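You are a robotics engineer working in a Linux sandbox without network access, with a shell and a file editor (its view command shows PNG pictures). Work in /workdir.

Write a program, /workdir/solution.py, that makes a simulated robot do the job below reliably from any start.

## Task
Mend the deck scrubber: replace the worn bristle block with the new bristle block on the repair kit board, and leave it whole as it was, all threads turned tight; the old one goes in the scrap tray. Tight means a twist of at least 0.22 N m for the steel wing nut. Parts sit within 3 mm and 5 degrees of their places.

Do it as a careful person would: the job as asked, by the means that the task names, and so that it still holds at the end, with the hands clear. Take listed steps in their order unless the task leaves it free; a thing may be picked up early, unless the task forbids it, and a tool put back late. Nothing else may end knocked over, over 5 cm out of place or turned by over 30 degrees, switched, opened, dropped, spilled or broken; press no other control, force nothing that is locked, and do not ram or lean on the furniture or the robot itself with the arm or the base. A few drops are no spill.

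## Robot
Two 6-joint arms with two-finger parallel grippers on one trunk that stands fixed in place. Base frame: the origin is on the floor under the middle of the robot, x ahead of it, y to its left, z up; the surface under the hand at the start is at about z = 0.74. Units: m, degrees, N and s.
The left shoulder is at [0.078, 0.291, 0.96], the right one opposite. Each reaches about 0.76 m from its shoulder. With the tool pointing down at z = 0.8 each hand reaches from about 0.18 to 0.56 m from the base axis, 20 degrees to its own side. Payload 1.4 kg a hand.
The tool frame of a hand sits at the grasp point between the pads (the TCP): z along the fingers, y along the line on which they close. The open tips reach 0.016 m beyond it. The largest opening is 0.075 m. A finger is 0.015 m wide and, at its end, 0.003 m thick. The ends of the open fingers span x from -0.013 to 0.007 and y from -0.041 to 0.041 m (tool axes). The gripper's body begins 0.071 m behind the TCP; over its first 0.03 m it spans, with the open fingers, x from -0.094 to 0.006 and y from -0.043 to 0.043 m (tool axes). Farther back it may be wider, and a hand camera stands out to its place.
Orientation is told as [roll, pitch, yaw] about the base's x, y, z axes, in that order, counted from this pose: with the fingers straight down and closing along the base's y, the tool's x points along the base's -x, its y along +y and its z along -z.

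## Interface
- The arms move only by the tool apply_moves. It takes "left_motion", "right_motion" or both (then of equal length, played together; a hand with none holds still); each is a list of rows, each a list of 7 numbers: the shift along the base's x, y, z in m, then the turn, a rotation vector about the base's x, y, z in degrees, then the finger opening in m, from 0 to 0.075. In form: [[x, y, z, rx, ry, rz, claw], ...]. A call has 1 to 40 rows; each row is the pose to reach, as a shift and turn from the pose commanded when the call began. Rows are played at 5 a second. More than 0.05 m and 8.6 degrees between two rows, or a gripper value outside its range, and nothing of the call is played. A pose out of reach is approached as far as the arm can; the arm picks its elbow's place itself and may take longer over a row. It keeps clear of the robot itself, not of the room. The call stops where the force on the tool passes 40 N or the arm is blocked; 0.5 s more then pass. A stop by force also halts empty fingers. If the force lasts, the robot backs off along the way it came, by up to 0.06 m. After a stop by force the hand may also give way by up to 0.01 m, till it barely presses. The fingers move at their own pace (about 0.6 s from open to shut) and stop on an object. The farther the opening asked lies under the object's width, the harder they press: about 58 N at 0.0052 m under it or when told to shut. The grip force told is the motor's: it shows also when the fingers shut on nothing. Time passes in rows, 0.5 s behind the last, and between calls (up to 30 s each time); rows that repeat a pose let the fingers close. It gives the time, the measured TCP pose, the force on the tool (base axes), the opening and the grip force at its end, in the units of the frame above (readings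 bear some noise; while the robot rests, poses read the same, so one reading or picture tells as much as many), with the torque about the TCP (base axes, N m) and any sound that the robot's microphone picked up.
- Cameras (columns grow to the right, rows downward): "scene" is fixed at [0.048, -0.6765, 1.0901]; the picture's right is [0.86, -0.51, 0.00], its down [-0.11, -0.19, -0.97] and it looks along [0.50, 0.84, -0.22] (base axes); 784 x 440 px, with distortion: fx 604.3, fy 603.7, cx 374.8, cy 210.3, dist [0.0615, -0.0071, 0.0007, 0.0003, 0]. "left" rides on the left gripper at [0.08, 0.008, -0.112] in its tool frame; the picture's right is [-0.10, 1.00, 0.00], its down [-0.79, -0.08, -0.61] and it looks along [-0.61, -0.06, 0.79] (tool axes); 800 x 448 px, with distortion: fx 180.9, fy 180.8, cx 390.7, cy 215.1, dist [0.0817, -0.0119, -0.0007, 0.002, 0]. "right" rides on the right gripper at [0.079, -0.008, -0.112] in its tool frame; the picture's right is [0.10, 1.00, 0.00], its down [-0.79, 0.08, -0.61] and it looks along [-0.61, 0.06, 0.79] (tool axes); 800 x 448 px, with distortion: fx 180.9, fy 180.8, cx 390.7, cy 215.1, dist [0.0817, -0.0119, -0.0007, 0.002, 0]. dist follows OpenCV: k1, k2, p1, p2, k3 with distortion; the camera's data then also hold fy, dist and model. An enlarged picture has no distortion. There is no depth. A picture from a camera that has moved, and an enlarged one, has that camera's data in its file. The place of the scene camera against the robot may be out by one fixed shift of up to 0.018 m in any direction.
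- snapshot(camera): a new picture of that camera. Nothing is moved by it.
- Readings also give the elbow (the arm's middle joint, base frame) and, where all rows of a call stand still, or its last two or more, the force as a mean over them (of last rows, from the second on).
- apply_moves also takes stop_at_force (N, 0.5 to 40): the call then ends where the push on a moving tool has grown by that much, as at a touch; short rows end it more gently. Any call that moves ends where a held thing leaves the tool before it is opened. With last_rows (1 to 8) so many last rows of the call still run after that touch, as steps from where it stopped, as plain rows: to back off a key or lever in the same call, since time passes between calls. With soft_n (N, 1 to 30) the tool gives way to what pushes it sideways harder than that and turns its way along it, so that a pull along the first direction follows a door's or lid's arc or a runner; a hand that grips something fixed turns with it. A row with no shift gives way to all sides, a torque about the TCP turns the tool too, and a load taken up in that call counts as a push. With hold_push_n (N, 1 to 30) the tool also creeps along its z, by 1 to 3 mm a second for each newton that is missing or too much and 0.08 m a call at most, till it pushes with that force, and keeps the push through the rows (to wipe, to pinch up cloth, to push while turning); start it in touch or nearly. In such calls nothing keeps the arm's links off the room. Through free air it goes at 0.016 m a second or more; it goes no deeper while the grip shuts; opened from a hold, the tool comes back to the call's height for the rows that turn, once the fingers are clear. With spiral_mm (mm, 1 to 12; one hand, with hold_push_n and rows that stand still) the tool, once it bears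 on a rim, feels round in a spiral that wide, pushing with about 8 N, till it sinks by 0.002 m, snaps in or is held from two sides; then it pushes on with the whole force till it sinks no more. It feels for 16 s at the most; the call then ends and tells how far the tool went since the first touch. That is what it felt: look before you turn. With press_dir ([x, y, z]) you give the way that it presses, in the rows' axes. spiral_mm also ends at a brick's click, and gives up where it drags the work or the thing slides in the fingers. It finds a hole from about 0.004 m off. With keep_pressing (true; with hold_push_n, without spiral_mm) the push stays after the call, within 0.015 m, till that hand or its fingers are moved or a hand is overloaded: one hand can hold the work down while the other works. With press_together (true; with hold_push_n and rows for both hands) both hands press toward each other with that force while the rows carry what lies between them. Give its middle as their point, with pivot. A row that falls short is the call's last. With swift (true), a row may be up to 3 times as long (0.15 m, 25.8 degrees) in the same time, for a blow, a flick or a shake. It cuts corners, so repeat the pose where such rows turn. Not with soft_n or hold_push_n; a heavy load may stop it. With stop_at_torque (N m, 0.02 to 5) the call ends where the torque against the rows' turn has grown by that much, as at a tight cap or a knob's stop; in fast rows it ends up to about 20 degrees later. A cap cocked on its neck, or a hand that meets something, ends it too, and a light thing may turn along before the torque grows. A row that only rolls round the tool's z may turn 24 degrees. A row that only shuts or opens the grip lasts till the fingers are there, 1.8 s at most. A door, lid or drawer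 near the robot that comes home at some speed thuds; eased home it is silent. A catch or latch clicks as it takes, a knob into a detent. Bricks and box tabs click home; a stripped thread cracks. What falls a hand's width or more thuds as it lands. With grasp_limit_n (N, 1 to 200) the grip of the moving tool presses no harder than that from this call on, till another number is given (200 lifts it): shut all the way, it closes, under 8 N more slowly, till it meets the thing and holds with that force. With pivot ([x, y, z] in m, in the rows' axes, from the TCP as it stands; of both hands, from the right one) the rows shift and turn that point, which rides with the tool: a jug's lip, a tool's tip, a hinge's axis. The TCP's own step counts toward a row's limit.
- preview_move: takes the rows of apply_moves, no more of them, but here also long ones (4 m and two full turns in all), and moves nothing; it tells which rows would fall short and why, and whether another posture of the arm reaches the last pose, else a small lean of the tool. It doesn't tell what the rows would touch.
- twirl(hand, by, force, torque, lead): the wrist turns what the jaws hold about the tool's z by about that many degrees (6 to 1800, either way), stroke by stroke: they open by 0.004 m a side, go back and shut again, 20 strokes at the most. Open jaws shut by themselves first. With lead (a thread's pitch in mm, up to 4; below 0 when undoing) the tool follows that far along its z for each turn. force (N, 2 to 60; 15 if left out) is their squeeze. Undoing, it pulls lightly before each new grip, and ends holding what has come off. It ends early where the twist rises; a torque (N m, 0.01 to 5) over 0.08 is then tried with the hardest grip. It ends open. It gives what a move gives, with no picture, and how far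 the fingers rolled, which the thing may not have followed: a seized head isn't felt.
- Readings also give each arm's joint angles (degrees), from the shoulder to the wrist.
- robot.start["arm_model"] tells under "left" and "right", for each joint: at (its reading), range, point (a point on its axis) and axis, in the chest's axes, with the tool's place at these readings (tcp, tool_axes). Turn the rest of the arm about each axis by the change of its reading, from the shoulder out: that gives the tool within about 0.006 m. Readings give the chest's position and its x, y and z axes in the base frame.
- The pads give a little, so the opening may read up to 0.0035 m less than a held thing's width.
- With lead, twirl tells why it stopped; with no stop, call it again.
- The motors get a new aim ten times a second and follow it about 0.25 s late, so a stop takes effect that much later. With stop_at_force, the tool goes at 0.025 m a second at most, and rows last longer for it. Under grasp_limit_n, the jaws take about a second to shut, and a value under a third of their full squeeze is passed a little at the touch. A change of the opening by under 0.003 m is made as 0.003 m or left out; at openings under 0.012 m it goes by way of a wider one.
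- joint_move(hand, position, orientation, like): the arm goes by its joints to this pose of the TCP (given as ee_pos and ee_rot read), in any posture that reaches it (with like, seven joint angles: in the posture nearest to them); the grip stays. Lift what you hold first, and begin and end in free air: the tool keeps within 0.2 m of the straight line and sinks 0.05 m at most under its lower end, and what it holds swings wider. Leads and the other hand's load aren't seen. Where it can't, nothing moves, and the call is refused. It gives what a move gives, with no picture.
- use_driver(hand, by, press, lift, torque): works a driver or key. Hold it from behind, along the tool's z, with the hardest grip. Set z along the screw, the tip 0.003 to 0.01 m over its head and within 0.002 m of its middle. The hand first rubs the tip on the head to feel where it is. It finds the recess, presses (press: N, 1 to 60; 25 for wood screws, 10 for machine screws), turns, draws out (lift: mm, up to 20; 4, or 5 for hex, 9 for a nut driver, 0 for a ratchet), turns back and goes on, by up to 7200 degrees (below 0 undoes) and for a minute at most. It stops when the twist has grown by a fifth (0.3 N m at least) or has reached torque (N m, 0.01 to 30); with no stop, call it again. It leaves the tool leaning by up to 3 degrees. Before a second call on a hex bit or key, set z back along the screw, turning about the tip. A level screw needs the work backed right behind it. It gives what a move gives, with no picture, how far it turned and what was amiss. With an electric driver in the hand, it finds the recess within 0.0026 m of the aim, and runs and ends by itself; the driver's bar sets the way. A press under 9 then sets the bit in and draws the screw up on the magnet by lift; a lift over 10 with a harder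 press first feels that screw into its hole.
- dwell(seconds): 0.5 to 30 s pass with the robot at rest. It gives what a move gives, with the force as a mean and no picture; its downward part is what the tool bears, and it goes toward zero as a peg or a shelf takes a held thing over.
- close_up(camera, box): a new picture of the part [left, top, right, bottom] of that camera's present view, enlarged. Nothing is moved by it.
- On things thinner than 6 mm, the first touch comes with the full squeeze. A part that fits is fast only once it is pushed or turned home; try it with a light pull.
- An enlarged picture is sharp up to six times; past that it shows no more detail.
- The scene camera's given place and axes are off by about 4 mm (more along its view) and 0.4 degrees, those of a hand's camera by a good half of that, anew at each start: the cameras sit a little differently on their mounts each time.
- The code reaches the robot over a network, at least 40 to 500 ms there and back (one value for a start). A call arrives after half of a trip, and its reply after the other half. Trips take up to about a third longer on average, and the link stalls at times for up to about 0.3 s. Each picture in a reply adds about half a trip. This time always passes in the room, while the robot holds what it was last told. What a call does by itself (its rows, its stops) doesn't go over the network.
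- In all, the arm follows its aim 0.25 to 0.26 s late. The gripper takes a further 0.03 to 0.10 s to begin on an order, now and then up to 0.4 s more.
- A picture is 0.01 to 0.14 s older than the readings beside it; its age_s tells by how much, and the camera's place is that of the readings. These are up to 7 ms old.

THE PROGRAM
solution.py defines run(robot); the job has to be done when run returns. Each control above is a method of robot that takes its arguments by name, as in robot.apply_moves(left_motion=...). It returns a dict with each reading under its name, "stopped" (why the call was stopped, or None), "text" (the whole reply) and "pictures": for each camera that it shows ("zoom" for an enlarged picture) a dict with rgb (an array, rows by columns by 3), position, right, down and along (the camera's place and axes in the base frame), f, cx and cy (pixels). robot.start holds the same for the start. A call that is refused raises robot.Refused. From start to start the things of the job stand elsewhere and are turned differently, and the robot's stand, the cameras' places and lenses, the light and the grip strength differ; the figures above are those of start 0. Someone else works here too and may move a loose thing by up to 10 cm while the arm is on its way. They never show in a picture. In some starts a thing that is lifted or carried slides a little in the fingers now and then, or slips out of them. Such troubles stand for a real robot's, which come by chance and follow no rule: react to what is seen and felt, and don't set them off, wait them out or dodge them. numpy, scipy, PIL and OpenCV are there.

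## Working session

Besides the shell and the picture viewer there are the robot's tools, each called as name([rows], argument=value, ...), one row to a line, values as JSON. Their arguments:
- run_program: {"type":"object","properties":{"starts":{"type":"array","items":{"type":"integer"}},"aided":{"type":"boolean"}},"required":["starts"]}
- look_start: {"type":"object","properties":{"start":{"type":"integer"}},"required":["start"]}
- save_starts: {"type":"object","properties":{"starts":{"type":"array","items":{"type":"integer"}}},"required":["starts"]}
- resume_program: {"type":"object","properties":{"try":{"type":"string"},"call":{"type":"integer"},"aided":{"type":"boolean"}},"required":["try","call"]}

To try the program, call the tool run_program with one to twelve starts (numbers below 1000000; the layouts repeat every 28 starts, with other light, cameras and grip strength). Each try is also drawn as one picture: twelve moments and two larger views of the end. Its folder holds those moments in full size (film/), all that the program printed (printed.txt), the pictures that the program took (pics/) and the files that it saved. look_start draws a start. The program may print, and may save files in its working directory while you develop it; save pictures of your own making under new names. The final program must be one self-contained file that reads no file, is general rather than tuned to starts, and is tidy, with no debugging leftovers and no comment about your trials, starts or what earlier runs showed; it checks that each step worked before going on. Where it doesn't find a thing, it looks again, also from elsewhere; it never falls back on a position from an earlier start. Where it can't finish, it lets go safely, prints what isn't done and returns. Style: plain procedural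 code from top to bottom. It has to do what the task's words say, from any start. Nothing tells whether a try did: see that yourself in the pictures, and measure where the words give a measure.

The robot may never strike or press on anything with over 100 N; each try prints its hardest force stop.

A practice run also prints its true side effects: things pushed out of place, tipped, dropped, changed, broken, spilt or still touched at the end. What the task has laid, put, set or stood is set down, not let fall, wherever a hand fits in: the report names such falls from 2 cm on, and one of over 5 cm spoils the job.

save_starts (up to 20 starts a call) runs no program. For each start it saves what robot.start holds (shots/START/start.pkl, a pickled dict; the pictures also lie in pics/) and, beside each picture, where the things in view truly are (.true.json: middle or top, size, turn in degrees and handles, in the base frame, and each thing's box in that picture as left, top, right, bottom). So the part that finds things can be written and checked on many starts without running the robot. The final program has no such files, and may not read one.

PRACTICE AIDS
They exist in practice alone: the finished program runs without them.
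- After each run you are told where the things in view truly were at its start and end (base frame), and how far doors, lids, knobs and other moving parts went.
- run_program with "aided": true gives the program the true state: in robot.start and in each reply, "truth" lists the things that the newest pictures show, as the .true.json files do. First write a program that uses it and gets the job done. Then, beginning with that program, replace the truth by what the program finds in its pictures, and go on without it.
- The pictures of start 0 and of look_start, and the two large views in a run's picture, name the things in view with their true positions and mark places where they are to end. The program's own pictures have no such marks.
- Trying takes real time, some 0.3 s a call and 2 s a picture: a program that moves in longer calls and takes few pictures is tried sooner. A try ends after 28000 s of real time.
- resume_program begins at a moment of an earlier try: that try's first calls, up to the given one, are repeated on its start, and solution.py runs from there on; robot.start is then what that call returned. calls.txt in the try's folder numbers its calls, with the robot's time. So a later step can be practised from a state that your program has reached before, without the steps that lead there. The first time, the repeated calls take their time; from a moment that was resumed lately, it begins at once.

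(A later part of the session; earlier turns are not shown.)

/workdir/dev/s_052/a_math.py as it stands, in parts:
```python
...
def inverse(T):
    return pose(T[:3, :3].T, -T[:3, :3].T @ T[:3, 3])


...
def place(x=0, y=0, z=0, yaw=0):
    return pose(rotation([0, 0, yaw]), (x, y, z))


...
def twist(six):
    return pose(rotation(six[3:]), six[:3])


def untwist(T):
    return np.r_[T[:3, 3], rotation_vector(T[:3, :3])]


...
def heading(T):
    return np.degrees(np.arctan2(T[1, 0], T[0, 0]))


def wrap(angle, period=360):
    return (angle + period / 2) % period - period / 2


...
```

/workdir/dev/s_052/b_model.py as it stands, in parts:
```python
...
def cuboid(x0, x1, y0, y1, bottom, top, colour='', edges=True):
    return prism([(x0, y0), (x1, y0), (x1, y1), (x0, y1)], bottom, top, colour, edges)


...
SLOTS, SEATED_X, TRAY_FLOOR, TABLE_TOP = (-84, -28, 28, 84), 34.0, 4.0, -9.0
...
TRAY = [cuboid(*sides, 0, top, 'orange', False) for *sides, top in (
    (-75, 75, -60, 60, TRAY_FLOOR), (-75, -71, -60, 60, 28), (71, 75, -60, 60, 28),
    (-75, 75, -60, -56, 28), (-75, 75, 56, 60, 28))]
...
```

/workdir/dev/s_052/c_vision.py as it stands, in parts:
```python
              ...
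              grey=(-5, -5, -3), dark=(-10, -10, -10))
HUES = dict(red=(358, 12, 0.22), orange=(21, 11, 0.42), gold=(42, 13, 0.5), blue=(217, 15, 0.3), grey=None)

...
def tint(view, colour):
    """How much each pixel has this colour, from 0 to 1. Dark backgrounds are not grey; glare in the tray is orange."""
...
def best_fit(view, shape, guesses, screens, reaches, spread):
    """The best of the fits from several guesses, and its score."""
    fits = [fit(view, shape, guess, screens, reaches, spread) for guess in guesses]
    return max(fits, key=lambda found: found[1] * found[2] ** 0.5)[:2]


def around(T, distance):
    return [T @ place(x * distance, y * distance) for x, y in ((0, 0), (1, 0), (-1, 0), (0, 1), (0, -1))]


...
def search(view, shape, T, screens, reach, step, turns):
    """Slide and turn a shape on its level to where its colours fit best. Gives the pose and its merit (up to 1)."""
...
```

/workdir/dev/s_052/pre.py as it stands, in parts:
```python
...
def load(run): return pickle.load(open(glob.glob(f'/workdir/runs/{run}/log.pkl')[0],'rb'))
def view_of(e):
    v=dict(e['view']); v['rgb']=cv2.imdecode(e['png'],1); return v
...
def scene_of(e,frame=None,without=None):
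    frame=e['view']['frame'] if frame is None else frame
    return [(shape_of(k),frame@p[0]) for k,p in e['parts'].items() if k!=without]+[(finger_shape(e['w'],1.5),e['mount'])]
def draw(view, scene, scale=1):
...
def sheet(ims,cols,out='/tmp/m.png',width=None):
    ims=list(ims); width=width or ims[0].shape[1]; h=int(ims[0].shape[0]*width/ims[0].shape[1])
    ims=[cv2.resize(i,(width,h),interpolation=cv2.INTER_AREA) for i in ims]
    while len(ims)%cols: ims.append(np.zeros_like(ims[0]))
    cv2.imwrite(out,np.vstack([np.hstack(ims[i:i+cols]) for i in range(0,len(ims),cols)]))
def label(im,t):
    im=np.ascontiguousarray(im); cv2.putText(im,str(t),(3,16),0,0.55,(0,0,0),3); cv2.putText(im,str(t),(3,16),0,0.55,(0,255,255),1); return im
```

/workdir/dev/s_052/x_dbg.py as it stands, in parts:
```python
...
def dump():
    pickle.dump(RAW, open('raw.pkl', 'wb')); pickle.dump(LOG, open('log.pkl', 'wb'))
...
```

View /tmp/m.png

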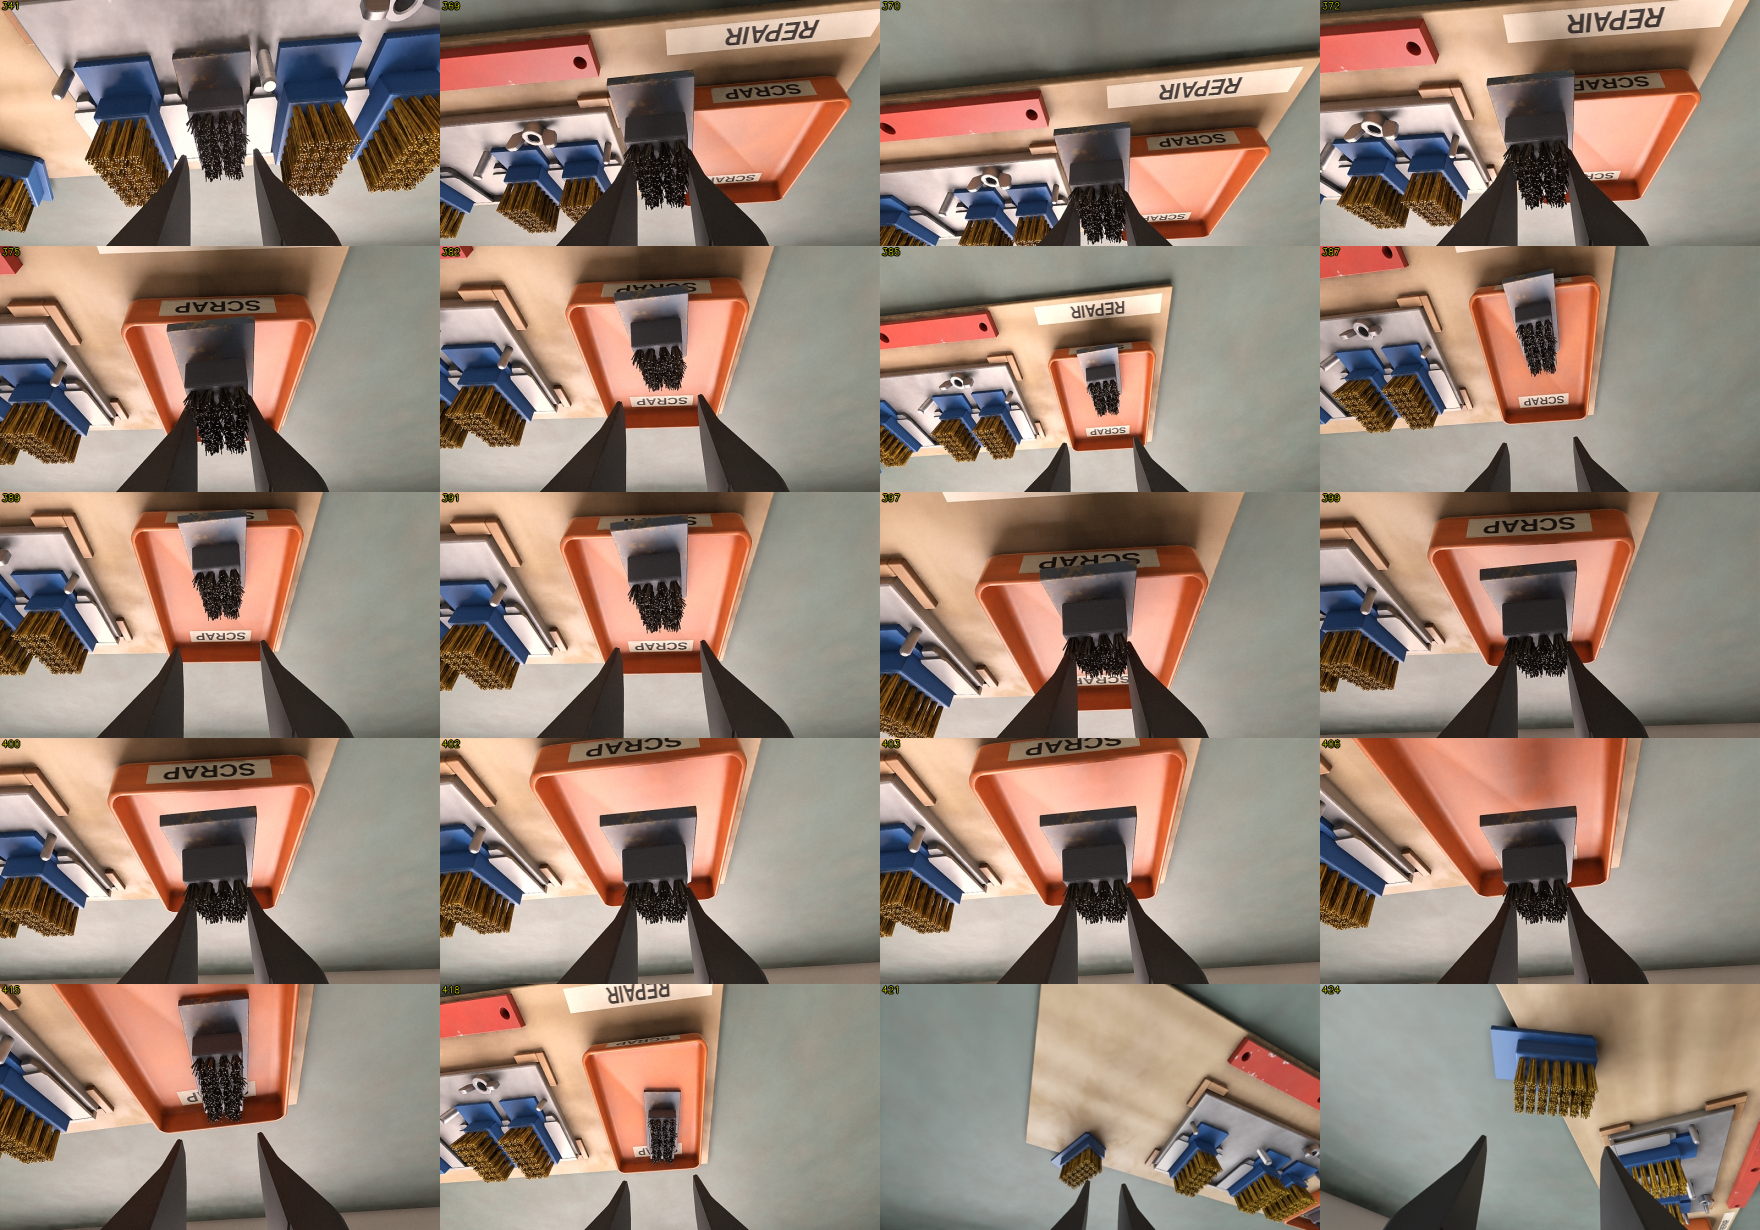

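```bash
cd /workdir/dev/s; cat /workdir/runs/052_start90011/pics/370_zoom.json | cut -c1-600; echo; grep -h "^tray" /workdir/runs/05[01]_*/notes.txt /workdir/runs/04[89]_*/notes.txt | tr -d '[]' | awk '{printf "%s,%s,%s:%s  ", $2,$3,$7,$8; if (NR%6==0) print ""}'; python3 - <<'E'
exec(open('pre.py').read())
sheet([label(cv2.imread(f'/workdir/runs/052_start90011/pics/{n}_zoom.png'),n) for n in (335,339,370,385)],2)
E
```

```text
{"position": [0.3153, 0.2171, 0.9083], "right": [0.0794, 0.9962, 0.0363], "down": [0.5261, -0.0728, 0.8473], "along": [0.8467, -0.0482, -0.5298], "f": 387.3, "cx": 403.2, "cy": 407.3, "age_s": 0.134}

26.,236.,0.:0.93  26.,248.,6.:0.65  28.,242.,0.:0.91  32.,238.,0.:0.93  28.,252.,-3.:0.63  34.,238.,-3.:0.93  
24.,240.,0.:1.0  26.,242.,0.:1.0  28.,258.,15.:0.68  32.,238.,-3.:1.0  28.,238.,3.:0.95  28.,246.,0.:0.64  
28.,240.,-3.:1.0  36.,236.,0.:0.99  36.,246.,6.:0.69  30.,240.,0.:0.99  24.,234.,0.:0.98  24.,256.,6.:0.66  
28.,236.,0.:0.97  26.,236.,3.:0.99  16.,250.,-3.:0.73  26.,240.,0.:1.0  28.,236.,0.:0.93  38.,254.,-3.:0.61  
30.,242.,0.:0.91  34.,238.,3.:0.97  32.,254.,9.:0.65  28.,240.,-3.:1.0  36.,236.,0.:0.99  36.,250.,-3.:0.61  
30.,238.,-3.:1.0  32.,238.,0.:1.0  22.,254.,9.:0.69  24.,240.,0.:0.99  26.,236.,3.:0.99  36.,254.,-3.:0.7  
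32.,240.,-3.:1.0  20.,240.,0.:0.93  38.,248.,-3.:0.68  34.,244.,0.:0.94  22.,238.,0.:0.97  22.,256.,6.:0.74  
26.,238.,0.:0.95  32.,242.,3.:0.99  32.,252.,6.:0.7  30.,246.,3.:0.94  20.,240.,3.:0.96  26.,250.,-3.:0.66  
22.,246.,3.:0.99  32.,238.,0.:0.95  22.,250.,-3.:0.6  30.,238.,0.:0.96  26.,238.,3.:0.97  24.,252.,-3.:0.69  
28.,242.,0.:0.97  14.,240.,3.:0.99  26.,256.,3.:0.75  32.,240.,-3.:0.98  14.,238.,3.:0.98  22.,250.,6.:0.65  
28.,240.,0.:0.93  28.,240.,0.:0.94  30.,260.,3.:0.71  28.,238.,-3.:0.94  22.,238.,3.:0.99  22.,248.,6.:0.68  
38.,242.,0.:0.98  26.,240.,0.:0.98  20.,262.,6.:0.75  26.,242.,0.:0.93  26.,238.,0.:0.96  32.,252.,6.:0.68  
26.,242.,0.:0.96  28.,238.,0.:1.0  24.,250.,-3.:0.65  28.,240.,-3.:1.0  26.,242.,3.:1.0  26.,254.,-3.:0.66  
30.,238.,-3.:1.0  40.,236.,-3.:0.98  38.,246.,6.:0.67  30.,240.,0.:1.0  28.,238.,3.:0.99  28.,260.,6.:0.62  
30.,244.,-6.:1.0  32.,236.,3.:1.0  22.,254.,9.:0.66  28.,240.,-3.:1.0  30.,238.,0.:0.94  28.,246.,6.:0.66  
28.,242.,0.:0.93  34.,236.,0.:0.96  32.,248.,3.:0.72  28.,240.,-3.:1.0  30.,238.,-3.:0.94  38.,246.,0.:0.67  
28.,240.,-3.:1.0  20.,238.,0.:0.97  28.,248.,15.:0.67  34.,236.,-3.:0.96  28.,238.,3.:0.99  40.,256.,15.:0.72  
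28.,240.,0.:1.0  26.,236.,3.:0.98  30.,252.,-9.:0.64  30.,236.,-3.:0.96  36.,236.,0.:0.99  24.,248.,6.:0.62  
28.,240.,0.:0.99  30.,240.,0.:1.0  28.,248.,6.:0.72  30.,238.,-3.:1.0  28.,238.,3.:0.99  24.,262.,6.:0.74  
28.,240.,-3.:1.0  24.,242.,3.:1.0  26.,254.,0.:0.73  28.,240.,-3.:1.0  26.,236.,3.:0.99  32.,246.,0.:0.68  
26.,238.,-3.:1.0  28.,240.,3.:1.0  30.,252.,15.:0.76  24.,238.,-3.:1.0  28.,238.,-3.:0.98  26.,254.,9.:0.63  
28.,240.,0.:1.0  28.,238.,0.:0.93  40.,248.,-6.:0.72  34.,240.,0.:0.92  34.,236.,0.:1.0  22.,260.,6.:0.71  
30.,238.,-3.:1.0  30.,238.,0.:1.0  36.,252.,9.:0.74  28.,240.,-3.:1.0  24.,238.,0.:0.96  30.,246.,0.:0.67  
28.,240.,-3.:1.0  24.,242.,3.:1.0  22.,250.,-3.:0.68  26.,240.,-3.:1.0  
```

View /tmp/m.png

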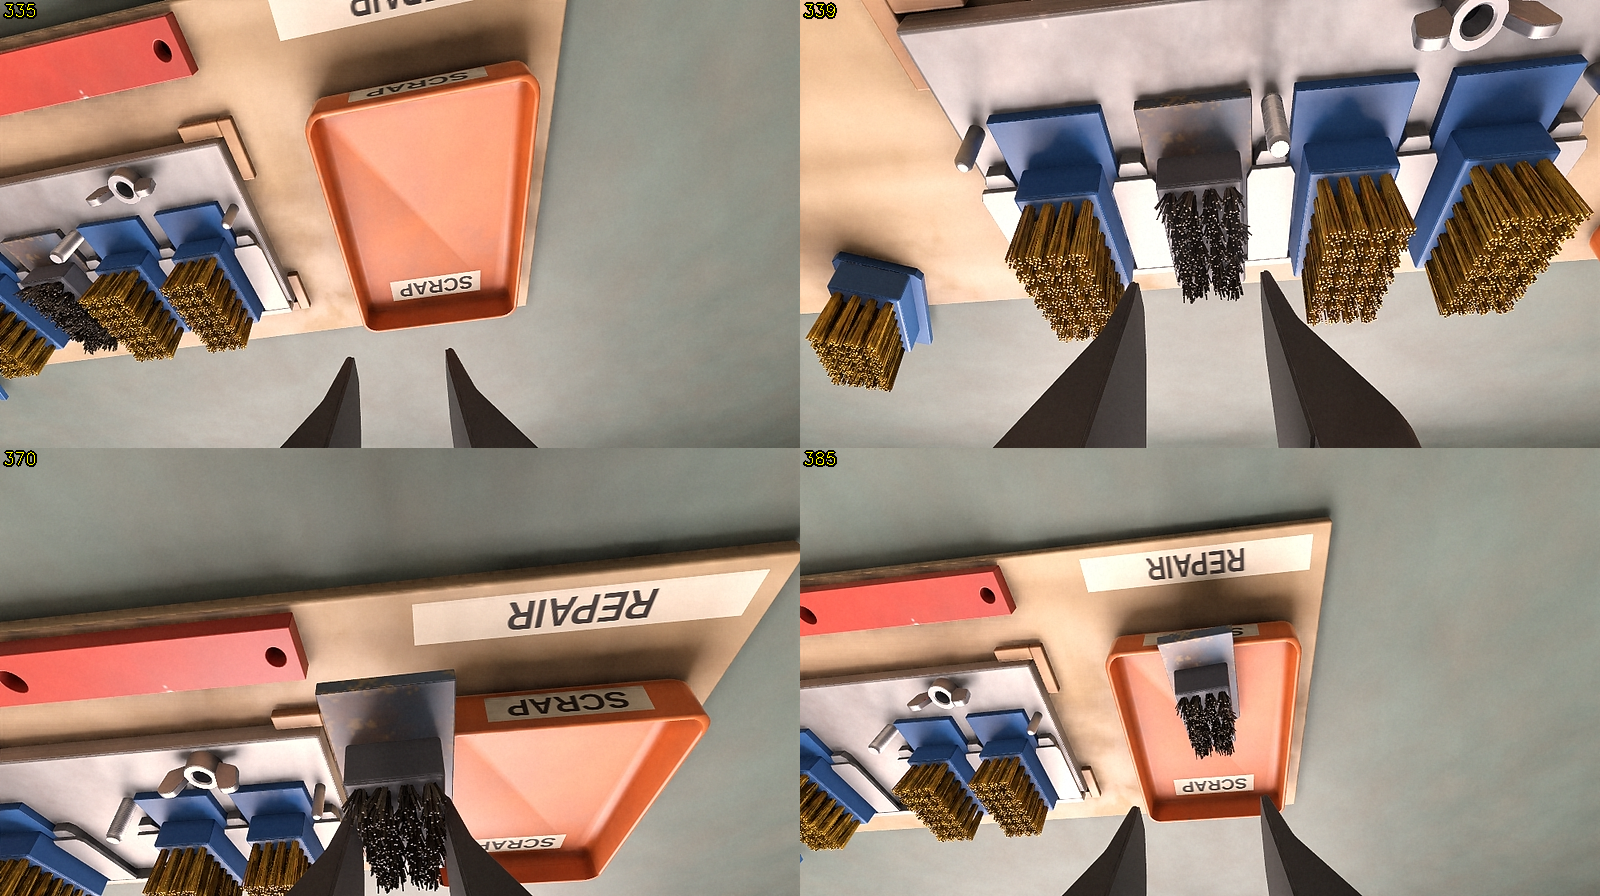

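```bash
cd /workdir/dev/s; python3 - <<'E'
exec(open('pre.py').read())
ims=[]
for n in (335,370,385,387):
    im=cv2.imread(f'/workdir/runs/052_start90011/pics/{n}_zoom.png'); v=dict(rgb=im[...,::-1].copy())
    t=tint(v,'orange'); ims.append(label(np.uint8(im*0.5+t[...,None]*np.array([0,127,0])),n))
    if n==370:
        hsv=cv2.cvtColor(cv2.GaussianBlur(v['rgb'].astype(np.float32)/255,(0,0),2),cv2.COLOR_RGB2HSV)
        for name,(x,y) in dict(shadow=(560,222),shadow2=(650,215),wood=(400,190),wall=(470,255),floor=(520,340),rim=(640,370),glare=(590,320)).items(): print(name,hsv[y,x])
sheet(ims,2)
E
```

```text
shadow [26.01  0.51  0.28]
shadow2 [26.17  0.52  0.31]
wood [25.48  0.36  0.73]
wall [17.59  0.84  0.41]
floor [16.58  0.35  1.  ]
rim [21.55  0.36  0.88]
glare [20.5  0.4  1. ]
```

View /tmp/m.png

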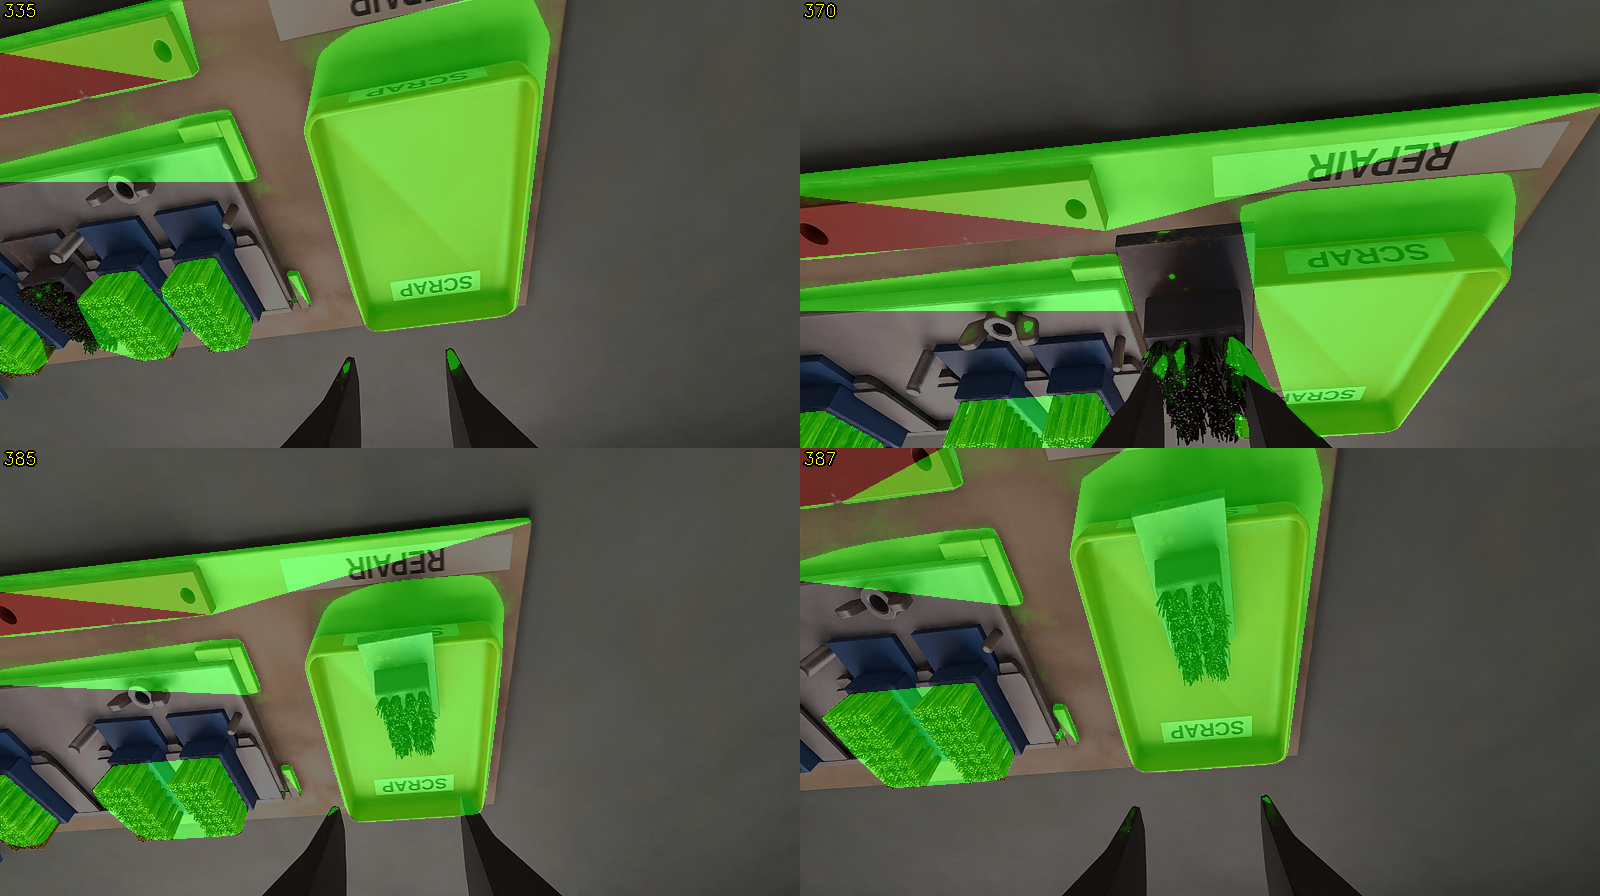

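```bash
cd /workdir/dev/s; grep -n "def see_tray" -A 22 f3_blocks.py; grep -n "TRAY" [a-f]*_*.py | cut -c1-170; cat > t26.py <<'E'
exec(open('/workdir/dev/s/pre.py').read())
import re
TRAY2 = [cuboid(*sides, 0, top, 'orange') for *sides, top in (
    (-71, 71, -56, 56, TRAY_FLOOR), (-75, -71, -60, 60, 28), (71, 75, -60, 60, 28),
    (-75, 75, -60, -56, 28), (-75, 75, 56, 60, 28))]
def views(runs):
    for d in sorted(sum([glob.glob(f'/workdir/runs/{a}_*') for a in runs],[])):
        N=open(d+'/notes.txt').read(); log=load(d.split('/')[-1])
        for k,m in enumerate(re.finditer(r'^tray \[(.*?)\] (\S+)\n\s+#(\d+) ',N,re.M)):
            yield d.split('/')[-1],k,log[int(m.group(3))],twist(np.array(m.group(1).split(),float))
if __name__=='__main__':
    ims=[]
    for name,k,e,T in views(sys.argv[1:]):
        v=view_of(e); scr=scene_of(e,without='scrap tray'); t=time.time()
        T=place(-25,0,0)@T
        G,s=best_fit(v,TRAY2,[v['frame']@g for g in around(T,15)+around(T,30)[1:]],scr,(24,14,8,5,3,2),(20,20,5,2,2,10))
        print(name,k,untwist(inverse(v['frame'])@G),round(s,2),round(time.time()-t,1),flush=True)
        ims.append(label(draw(v,[(TRAY2,G)]),f'{name} {k} {s:.2f}'))
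    sheet(ims[:9],3,width=600)
E
python3 t26.py 051
```

```text
132:def see_tray(job, view, T):
133-    """Where near T the tray shows in a view, and the merit of that."""
134-    tray = job.parts['scrap tray']
135-    for reach, step, turns in ((150, 10, range(-90, 90, 15)), (12, 2, range(-12, 13, 3))):
136-        T, merit = search(view, TRAY, T, screens(job.left, view, tray), reach, step, turns)
137-    note('tray', untwist(T), merit)  # DBG
138-    record(job.left, view, 'tray', {tray.name: T}, merit)  # DBG
139-    return place(*T[:3, 3], wrap(heading(T), 180)), merit
140-
141-
142-def find_tray(job):
143-    tray = job.parts['scrap tray']
144-    for view, there in views_of(job.left, tray):
145-        T, merit = see_tray(job, view, place(*there[:3, 3]))
146-        if merit > 0.5:
147-            tray.pose, tray.lost = T, False
148-            return
149-    raise Trouble('the scrap tray is nowhere to be seen')
150-
151-
152-def in_tray(job, block):
153-    flange = carry(inverse(job.parts['scrap tray'].pose) @ block.pose, block.shape[0].points)
154-    return (np.abs(flange) < (78, 63, 20)).all()
b_model.py:56:SLOTS, SEATED_X, TRAY_FLOOR, TABLE_TOP = (-84, -28, 28, 84), 34.0, 4.0, -9.0
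b_model.py:69:TRAY = [cuboid(*sides, 0, top, 'orange', False) for *sides, top in (
b_model.py:70:    (-75, 75, -60, 60, TRAY_FLOOR), (-75, -71, -60, 60, 28), (71, 75, -60, 60, 28),
e_find.py:174:        if part.shape is not TRAY:
f3_blocks.py:136:        T, merit = search(view, TRAY, T, screens(job.left, view, tray), reach, step, turns)
f3_blocks.py:166:    spot = raised(tray.pose, TRAY_FLOOR) @ along_hand
f9_run.py:9:    new_part(job, 'scrap tray', TRAY, place(20, 220)).lost = True
051_start8024 0 [ 17.8  239.73  -0.71   0.07   0.81  -0.16] 0.39 0.5
051_start8024 1 [ -3.46 223.86  14.91  -0.27  -1.33  -0.99] 0.42 0.4
051_start8024 2 [ 31.25 246.48  -5.41   1.09  -2.77  -0.51] 0.46 0.5
051_start8025 0 [ -8.31 237.48  -4.29   0.91  -0.55   0.03] 0.43 0.5
051_start8025 1 [ -3.16 220.88   8.65  -2.15  -1.99  -2.3 ] 0.4 0.5
051_start8025 2 [ -6.25 241.63  -5.25  -0.95  -1.36   0.24] 0.46 0.5
051_start8026 0 [ 29.76 241.93  -4.49   1.39   1.37   0.37] 0.37 0.5
051_start8026 1 [  3.28 235.68   9.33  -6.19  -3.87  -4.57] 0.39 0.5
051_start8026 2 [  8.41 246.25  15.29  -1.53  -7.18  -2.29] 0.28 0.5
051_start8027 0 [ -1.15 243.96   5.34   0.45   1.42  -0.03] 0.35 0.5
051_start8027 1 [  1.58 236.77   8.66  -9.26  -5.37  -5.85] 0.36 0.5
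051_start8027 2 [  1.92 249.85   9.11   4.57   1.65   0.21] 0.35 0.5
051_start8028 0 [ -3.74 237.39  -4.02   3.32   1.68  -0.19] 0.38 0.6
051_start8028 1 [  0.16 219.18  12.01  -1.47  -1.78  -1.22] 0.44 0.5
051_start8028 2 [ -1.63 241.31  -3.09  -0.64  -0.65   0.44] 0.42 0.5
051_start8029 0 [ 21.44 239.5   -6.66   0.72  -0.5    0.32] 0.49 0.6
051_start8029 1 [ -9.36 221.18  17.28   0.14   1.47  -0.29] 0.39 0.6
051_start8029 2 [  3.44 247.48  10.39   3.89   1.92   0.28] 0.34 0.6
051_start8030 0 [ 25.62 239.52  -6.15   0.68   5.08   0.19] 0.35 0.6
051_start8030 1 [ 19.29 231.6    2.43   1.26   0.25   0.6 ] 0.45 0.6
051_start8030 2 [  2.8  247.16   8.01  -0.51  -0.79  -0.67] 0.45 0.6
051_start8031 0 [ -4.52 239.54   5.05  -0.04   1.01  -0.41] 0.34 0.6
051_start8031 1 [-19.09 248.21 -10.62   0.22   2.19  -0.5 ] 0.33 0.6
051_start8031 2 [  2.4  246.06   6.22  -0.1   -1.09  -0.55] 0.46 0.6
051_start8032 0 [ -4.86 241.1   -4.96   1.48   0.84  -0.01] 0.41 0.7
051_start8032 1 [-28.76 249.88  -8.47  -4.19   0.96  -3.85] 0.32 0.6
051_start8032 2 [  1.37 261.89  21.1    1.59   0.5   -0.35] 0.34 0.6
051_start8033 0 [  3.6  241.48   6.43   0.34   0.68  -0.14] 0.45 0.7
051_start8033 1 [ -4.23 221.84  15.25  -0.04   0.6   -0.79] 0.4 0.6
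051_start8033 2 [ 34.07 243.57  -7.07   1.47  -2.39  -0.29] 0.47 0.6
051_start8034 0 [ 22.5  241.83  -5.92   1.13  -0.83  -0.05] 0.51 0.7
051_start8034 1 [ -1.64 253.14   7.61   0.11  -2.18  -0.59] 0.33 0.7
051_start8034 2 [  2.97 248.45   7.6    4.29   2.11   0.01] 0.38 0.7
051_start8035 0 [ -1.76 240.84   9.86  -7.07  -1.41  -0.83] 0.28 0.7
051_start8035 1 [ -5.39 224.44  15.81  -1.15  -1.21  -1.48] 0.46 0.7
051_start8035 2 [  2.27 246.39  10.09   3.5    1.91  -0.3 ] 0.32 0.7
```

View /tmp/m.png

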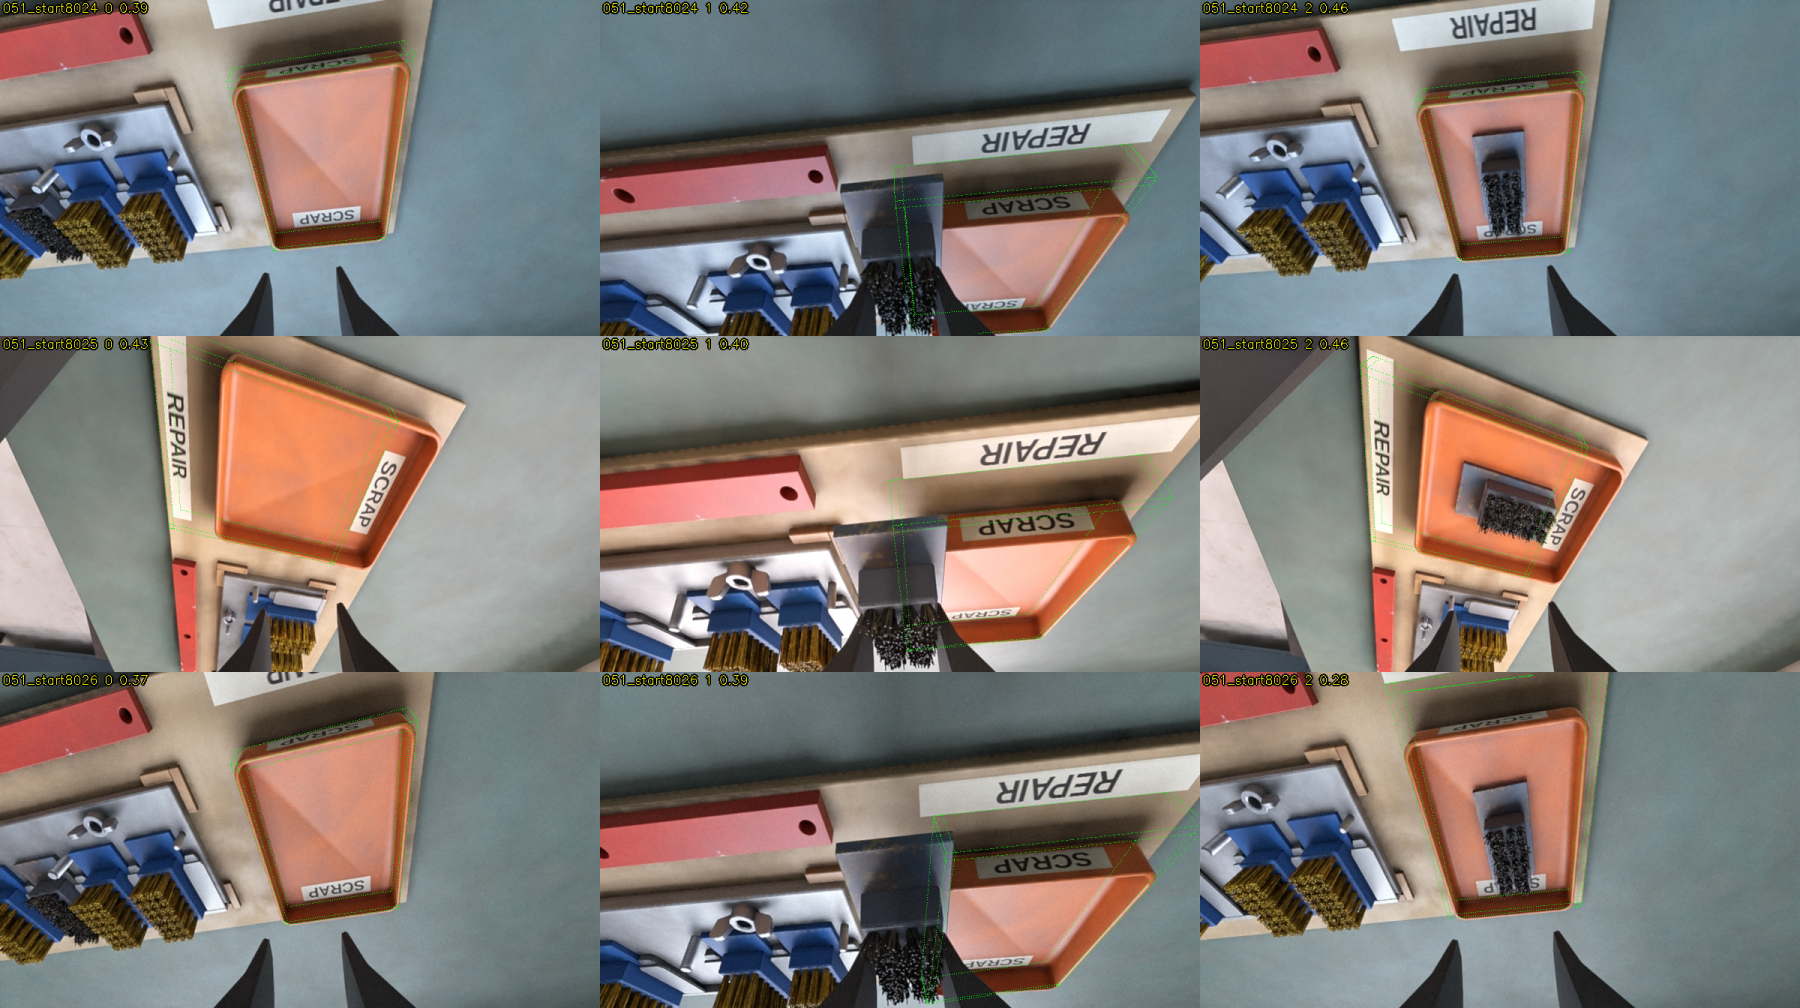

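```bash
cd /workdir/dev/s; cat > t27.py <<'E'
exec(open('/workdir/dev/s/t26.py').read().split("if __name__")[0])
V=list(views(['049','050','051']))[int(sys.argv[1])::2]
out={}
for sat in (0.42,0.55,0.62,0.68):
  HUES['orange']=(21,11,sat)
  for gain in ((1,1,1),(1.07,1,0.9),(0.93,1,1.1)):
    for name,k,e,T in V:
        v=view_of(e); v['rgb']=np.uint8(np.clip(v['rgb']*np.array(gain),0,255)); scr=scene_of(e,without='scrap tray'); T=place(20,220)
        for reach, step, turns in ((150, 10, range(-90, 90, 15)), (12, 2, range(-12, 13, 3))):
            T, merit = search(v, TRAY, T, scr, reach, step, turns)
        out.setdefault((sat,gain,k==1),[]).append((T[0,3]-29,T[1,3]-235,wrap(heading(T),180),merit))
pickle.dump(out,open('/tmp/o%s.pkl'%sys.argv[1],'wb'))
E
time (python3 t27.py 0 & python3 t27.py 1; wait); python3 - <<'E'
import pickle,numpy as np
np.set_printoptions(precision=2,suppress=True,linewidth=170)
a,b=[pickle.load(open(f'/tmp/o{i}.pkl','rb')) for i in (0,1)]
for k in sorted(a,key=lambda k:(k[2],k[0])):
    r=np.array(a[k]+b[k]); print(k,len(r),'mean',r.mean(0),'max',np.abs(r[:,:3]).max(0),'min merit',r[:,3].min().round(2),'>25mm',(np.hypot(r[:,0],r[:,1])>25).sum())
E
```

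```text
(0.42, (1, 1, 1), False) 73 mean [-1.49  4.56  0.    0.97] max [15. 17.  3.] min merit 0.66 >25mm 0
(0.42, (1.07, 1, 0.9), False) 73 mean [-6.97 -0.64 -0.37  0.98] max [49. 65. 84.] min merit 0.67 >25mm 7
(0.42, (0.93, 1, 1.1), False) 73 mean [ 1.27  4.53 -0.58  0.95] max [11. 15.  3.] min merit 0.64 >25mm 0
(0.55, (1, 1, 1), False) 73 mean [ 1.41  4.32 -0.7   0.95] max [11. 15.  3.] min merit 0.63 >25mm 0
(0.55, (1.07, 1, 0.9), False) 73 mean [ 0.48  4.48 -0.04  0.96] max [ 9. 15.  6.] min merit 0.66 >25mm 0
(0.55, (0.93, 1, 1.1), False) 73 mean [ 2.12  4.4  -0.45  0.93] max [11. 15.  6.] min merit 0.62 >25mm 0
(0.62, (1, 1, 1), False) 73 mean [ 2.21  4.53 -0.45  0.93] max [11. 15.  6.] min merit 0.62 >25mm 0
(0.62, (1.07, 1, 0.9), False) 73 mean [ 1.16  4.29 -0.66  0.95] max [11. 15.  3.] min merit 0.63 >25mm 0
(0.62, (0.93, 1, 1.1), False) 73 mean [2.86 4.32 0.12 0.92] max [11. 17.  6.] min merit 0.61 >25mm 0
(0.68, (1, 1, 1), False) 73 mean [2.92 4.34 0.04 0.92] max [11. 17.  6.] min merit 0.61 >25mm 0
(0.68, (1.07, 1, 0.9), False) 73 mean [ 2.15  4.53 -0.62  0.94] max [11. 15.  3.] min merit 0.62 >25mm 0
(0.68, (0.93, 1, 1.1), False) 73 mean [6.53 3.71 2.18 0.85] max [33. 19. 84.] min merit 0.22 >25mm 4
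(0.42, (1, 1, 1), True) 36 mean [-1.17 17.89  2.75  0.69] max [21. 27. 15.] min merit 0.6 >25mm 5
(0.42, (1.07, 1, 0.9), True) 36 mean [-15.06  14.44   7.25   0.75] max [61. 35. 87.] min merit 0.64 >25mm 14
(0.42, (0.93, 1, 1.1), True) 36 mean [ 6.22 16.56  3.92  0.68] max [17. 27. 15.] min merit 0.6 >25mm 2
(0.55, (1, 1, 1), True) 36 mean [ 6.5  15.72  3.58  0.67] max [17. 25. 12.] min merit 0.6 >25mm 2
(0.55, (1.07, 1, 0.9), True) 36 mean [ 3.61 17.22  2.58  0.69] max [21. 27. 15.] min merit 0.6 >25mm 5
(0.55, (0.93, 1, 1.1), True) 36 mean [ 7.22 16.11  3.08  0.66] max [19. 23. 12.] min merit 0.57 >25mm 1
(0.62, (1, 1, 1), True) 36 mean [ 7.17 16.22  3.17  0.66] max [19. 23. 12.] min merit 0.57 >25mm 1
(0.62, (1.07, 1, 0.9), True) 36 mean [ 6.61 15.94  4.17  0.68] max [15. 29. 12.] min merit 0.6 >25mm 2
(0.62, (0.93, 1, 1.1), True) 36 mean [ 6.78 16.5   3.17  0.65] max [19. 29.  9.] min merit 0.56 >25mm 3
(0.68, (1, 1, 1), True) 36 mean [ 6.67 16.72  3.25  0.65] max [19. 29.  9.] min merit 0.56 >25mm 3
(0.68, (1.07, 1, 0.9), True) 36 mean [ 7.06 16.44  3.17  0.66] max [19. 23. 12.] min merit 0.57 >25mm 1
(0.68, (0.93, 1, 1.1), True) 36 mean [41.72 15.28  1.08  0.39] max [153.  27.  66.] min merit 0.08 >25mm 9
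real	1m58.191s
user	3m42.766s
sys	0m6.466s
```

```bash
cd /workdir/dev/s; sed -i 's/orange=(21, 11, 0.42)/orange=(21, 11, 0.58)/' c_vision.py; grep -n "^HUES" c_vision.py; python3 - <<'E'
import glob,cv2,numpy as np,re
np.set_printoptions(precision=2,suppress=True,linewidth=170)
R={}
for d in sorted(glob.glob('/workdir/runs/0[3-5]*_start*')):
    s=int(re.search(r'start(\d+)',d).group(1))
    z=sorted(glob.glob(d+'/pics/0*_zoom.png'))
    if len(z)<3: continue
    for h,f in (('l',z[0]),('r',z[2])):
        im=cv2.imread(f); m=np.median(im[20:120,200:600].reshape(-1,3),0)[::-1]
        R[s,h]=(m[0]/m[1],m[2]/m[1],m[1],d.split('/')[-1])
for h in 'lr':
    a=np.array([v[:3] for k,v in R.items() if k[1]==h]); print(h,len(a)); print(np.percentile(a,[0,2,10,50,90,98,100],axis=0).T)
print(R[90011,'l'],R[90011,'r'])
print(sorted([(round(v[0]/v[1],2),k) for k,v in R.items()])[-12:]); print(sorted([(round(v[0]/v[1],2),k) for k,v in R.items()])[:12])
import pickle; pickle.dump(R,open('/tmp/cast.pkl','wb'))
E
```

```text
8:HUES = dict(red=(358, 12, 0.22), orange=(21, 11, 0.58), gold=(42, 13, 0.5), blue=(217, 15, 0.3), grey=None)
l 136
[[  0.83   0.86   0.88   0.94   1.27   1.32   1.35]
 [  0.88   0.9    0.94   0.99   1.05   1.07   1.08]
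 [120.   125.   140.5  161.5  181.5  196.8  215.  ]]
r 136
[[  0.86   0.89   0.92   1.06   1.11   1.17   1.2 ]
 [  0.83   0.85   0.88   0.94   1.03   1.07   1.1 ]
 [121.   133.9  146.   176.5  205.   220.   248.  ]]
(np.float64(1.064516129032258), np.float64(0.9032258064516129), np.float64(186.0), '052_start90011') (np.float64(1.1191709844559585), np.float64(0.883419689119171), np.float64(193.0), '052_start90011')
[(np.float64(1.36), (90005, 'l')), (np.float64(1.39), (39, 'r')), (np.float64(1.39), (72, 'l')), (np.float64(1.4), (21, 'l')), (np.float64(1.4), (8029, 'l')), (np.float64(1.41), (60, 'r')), (np.float64(1.41), (1016, 'l')), (np.float64(1.41), (1019, 'r')), (np.float64(1.41), (8018, 'l')), (np.float64(1.42), (64, 'l')), (np.float64(1.48), (7023, 'l')), (np.float64(1.49), (23, 'l'))]
[(np.float64(0.77), (50026, 'l')), (np.float64(0.78), (18, 'l')), (np.float64(0.8), (79, 'r')), (np.float64(0.8), (50022, 'l')), (np.float64(0.8), (50029, 'r')), (np.float64(0.81), (17, 'l')), (np.float64(0.81), (18, 'r')), (np.float64(0.81), (45, 'l')), (np.float64(0.83), (16, 'l')), (np.float64(0.83), (73, 'l')), (np.float64(0.83), (1011, 'l')), (np.float64(0.83), (8019, 'l'))]
```

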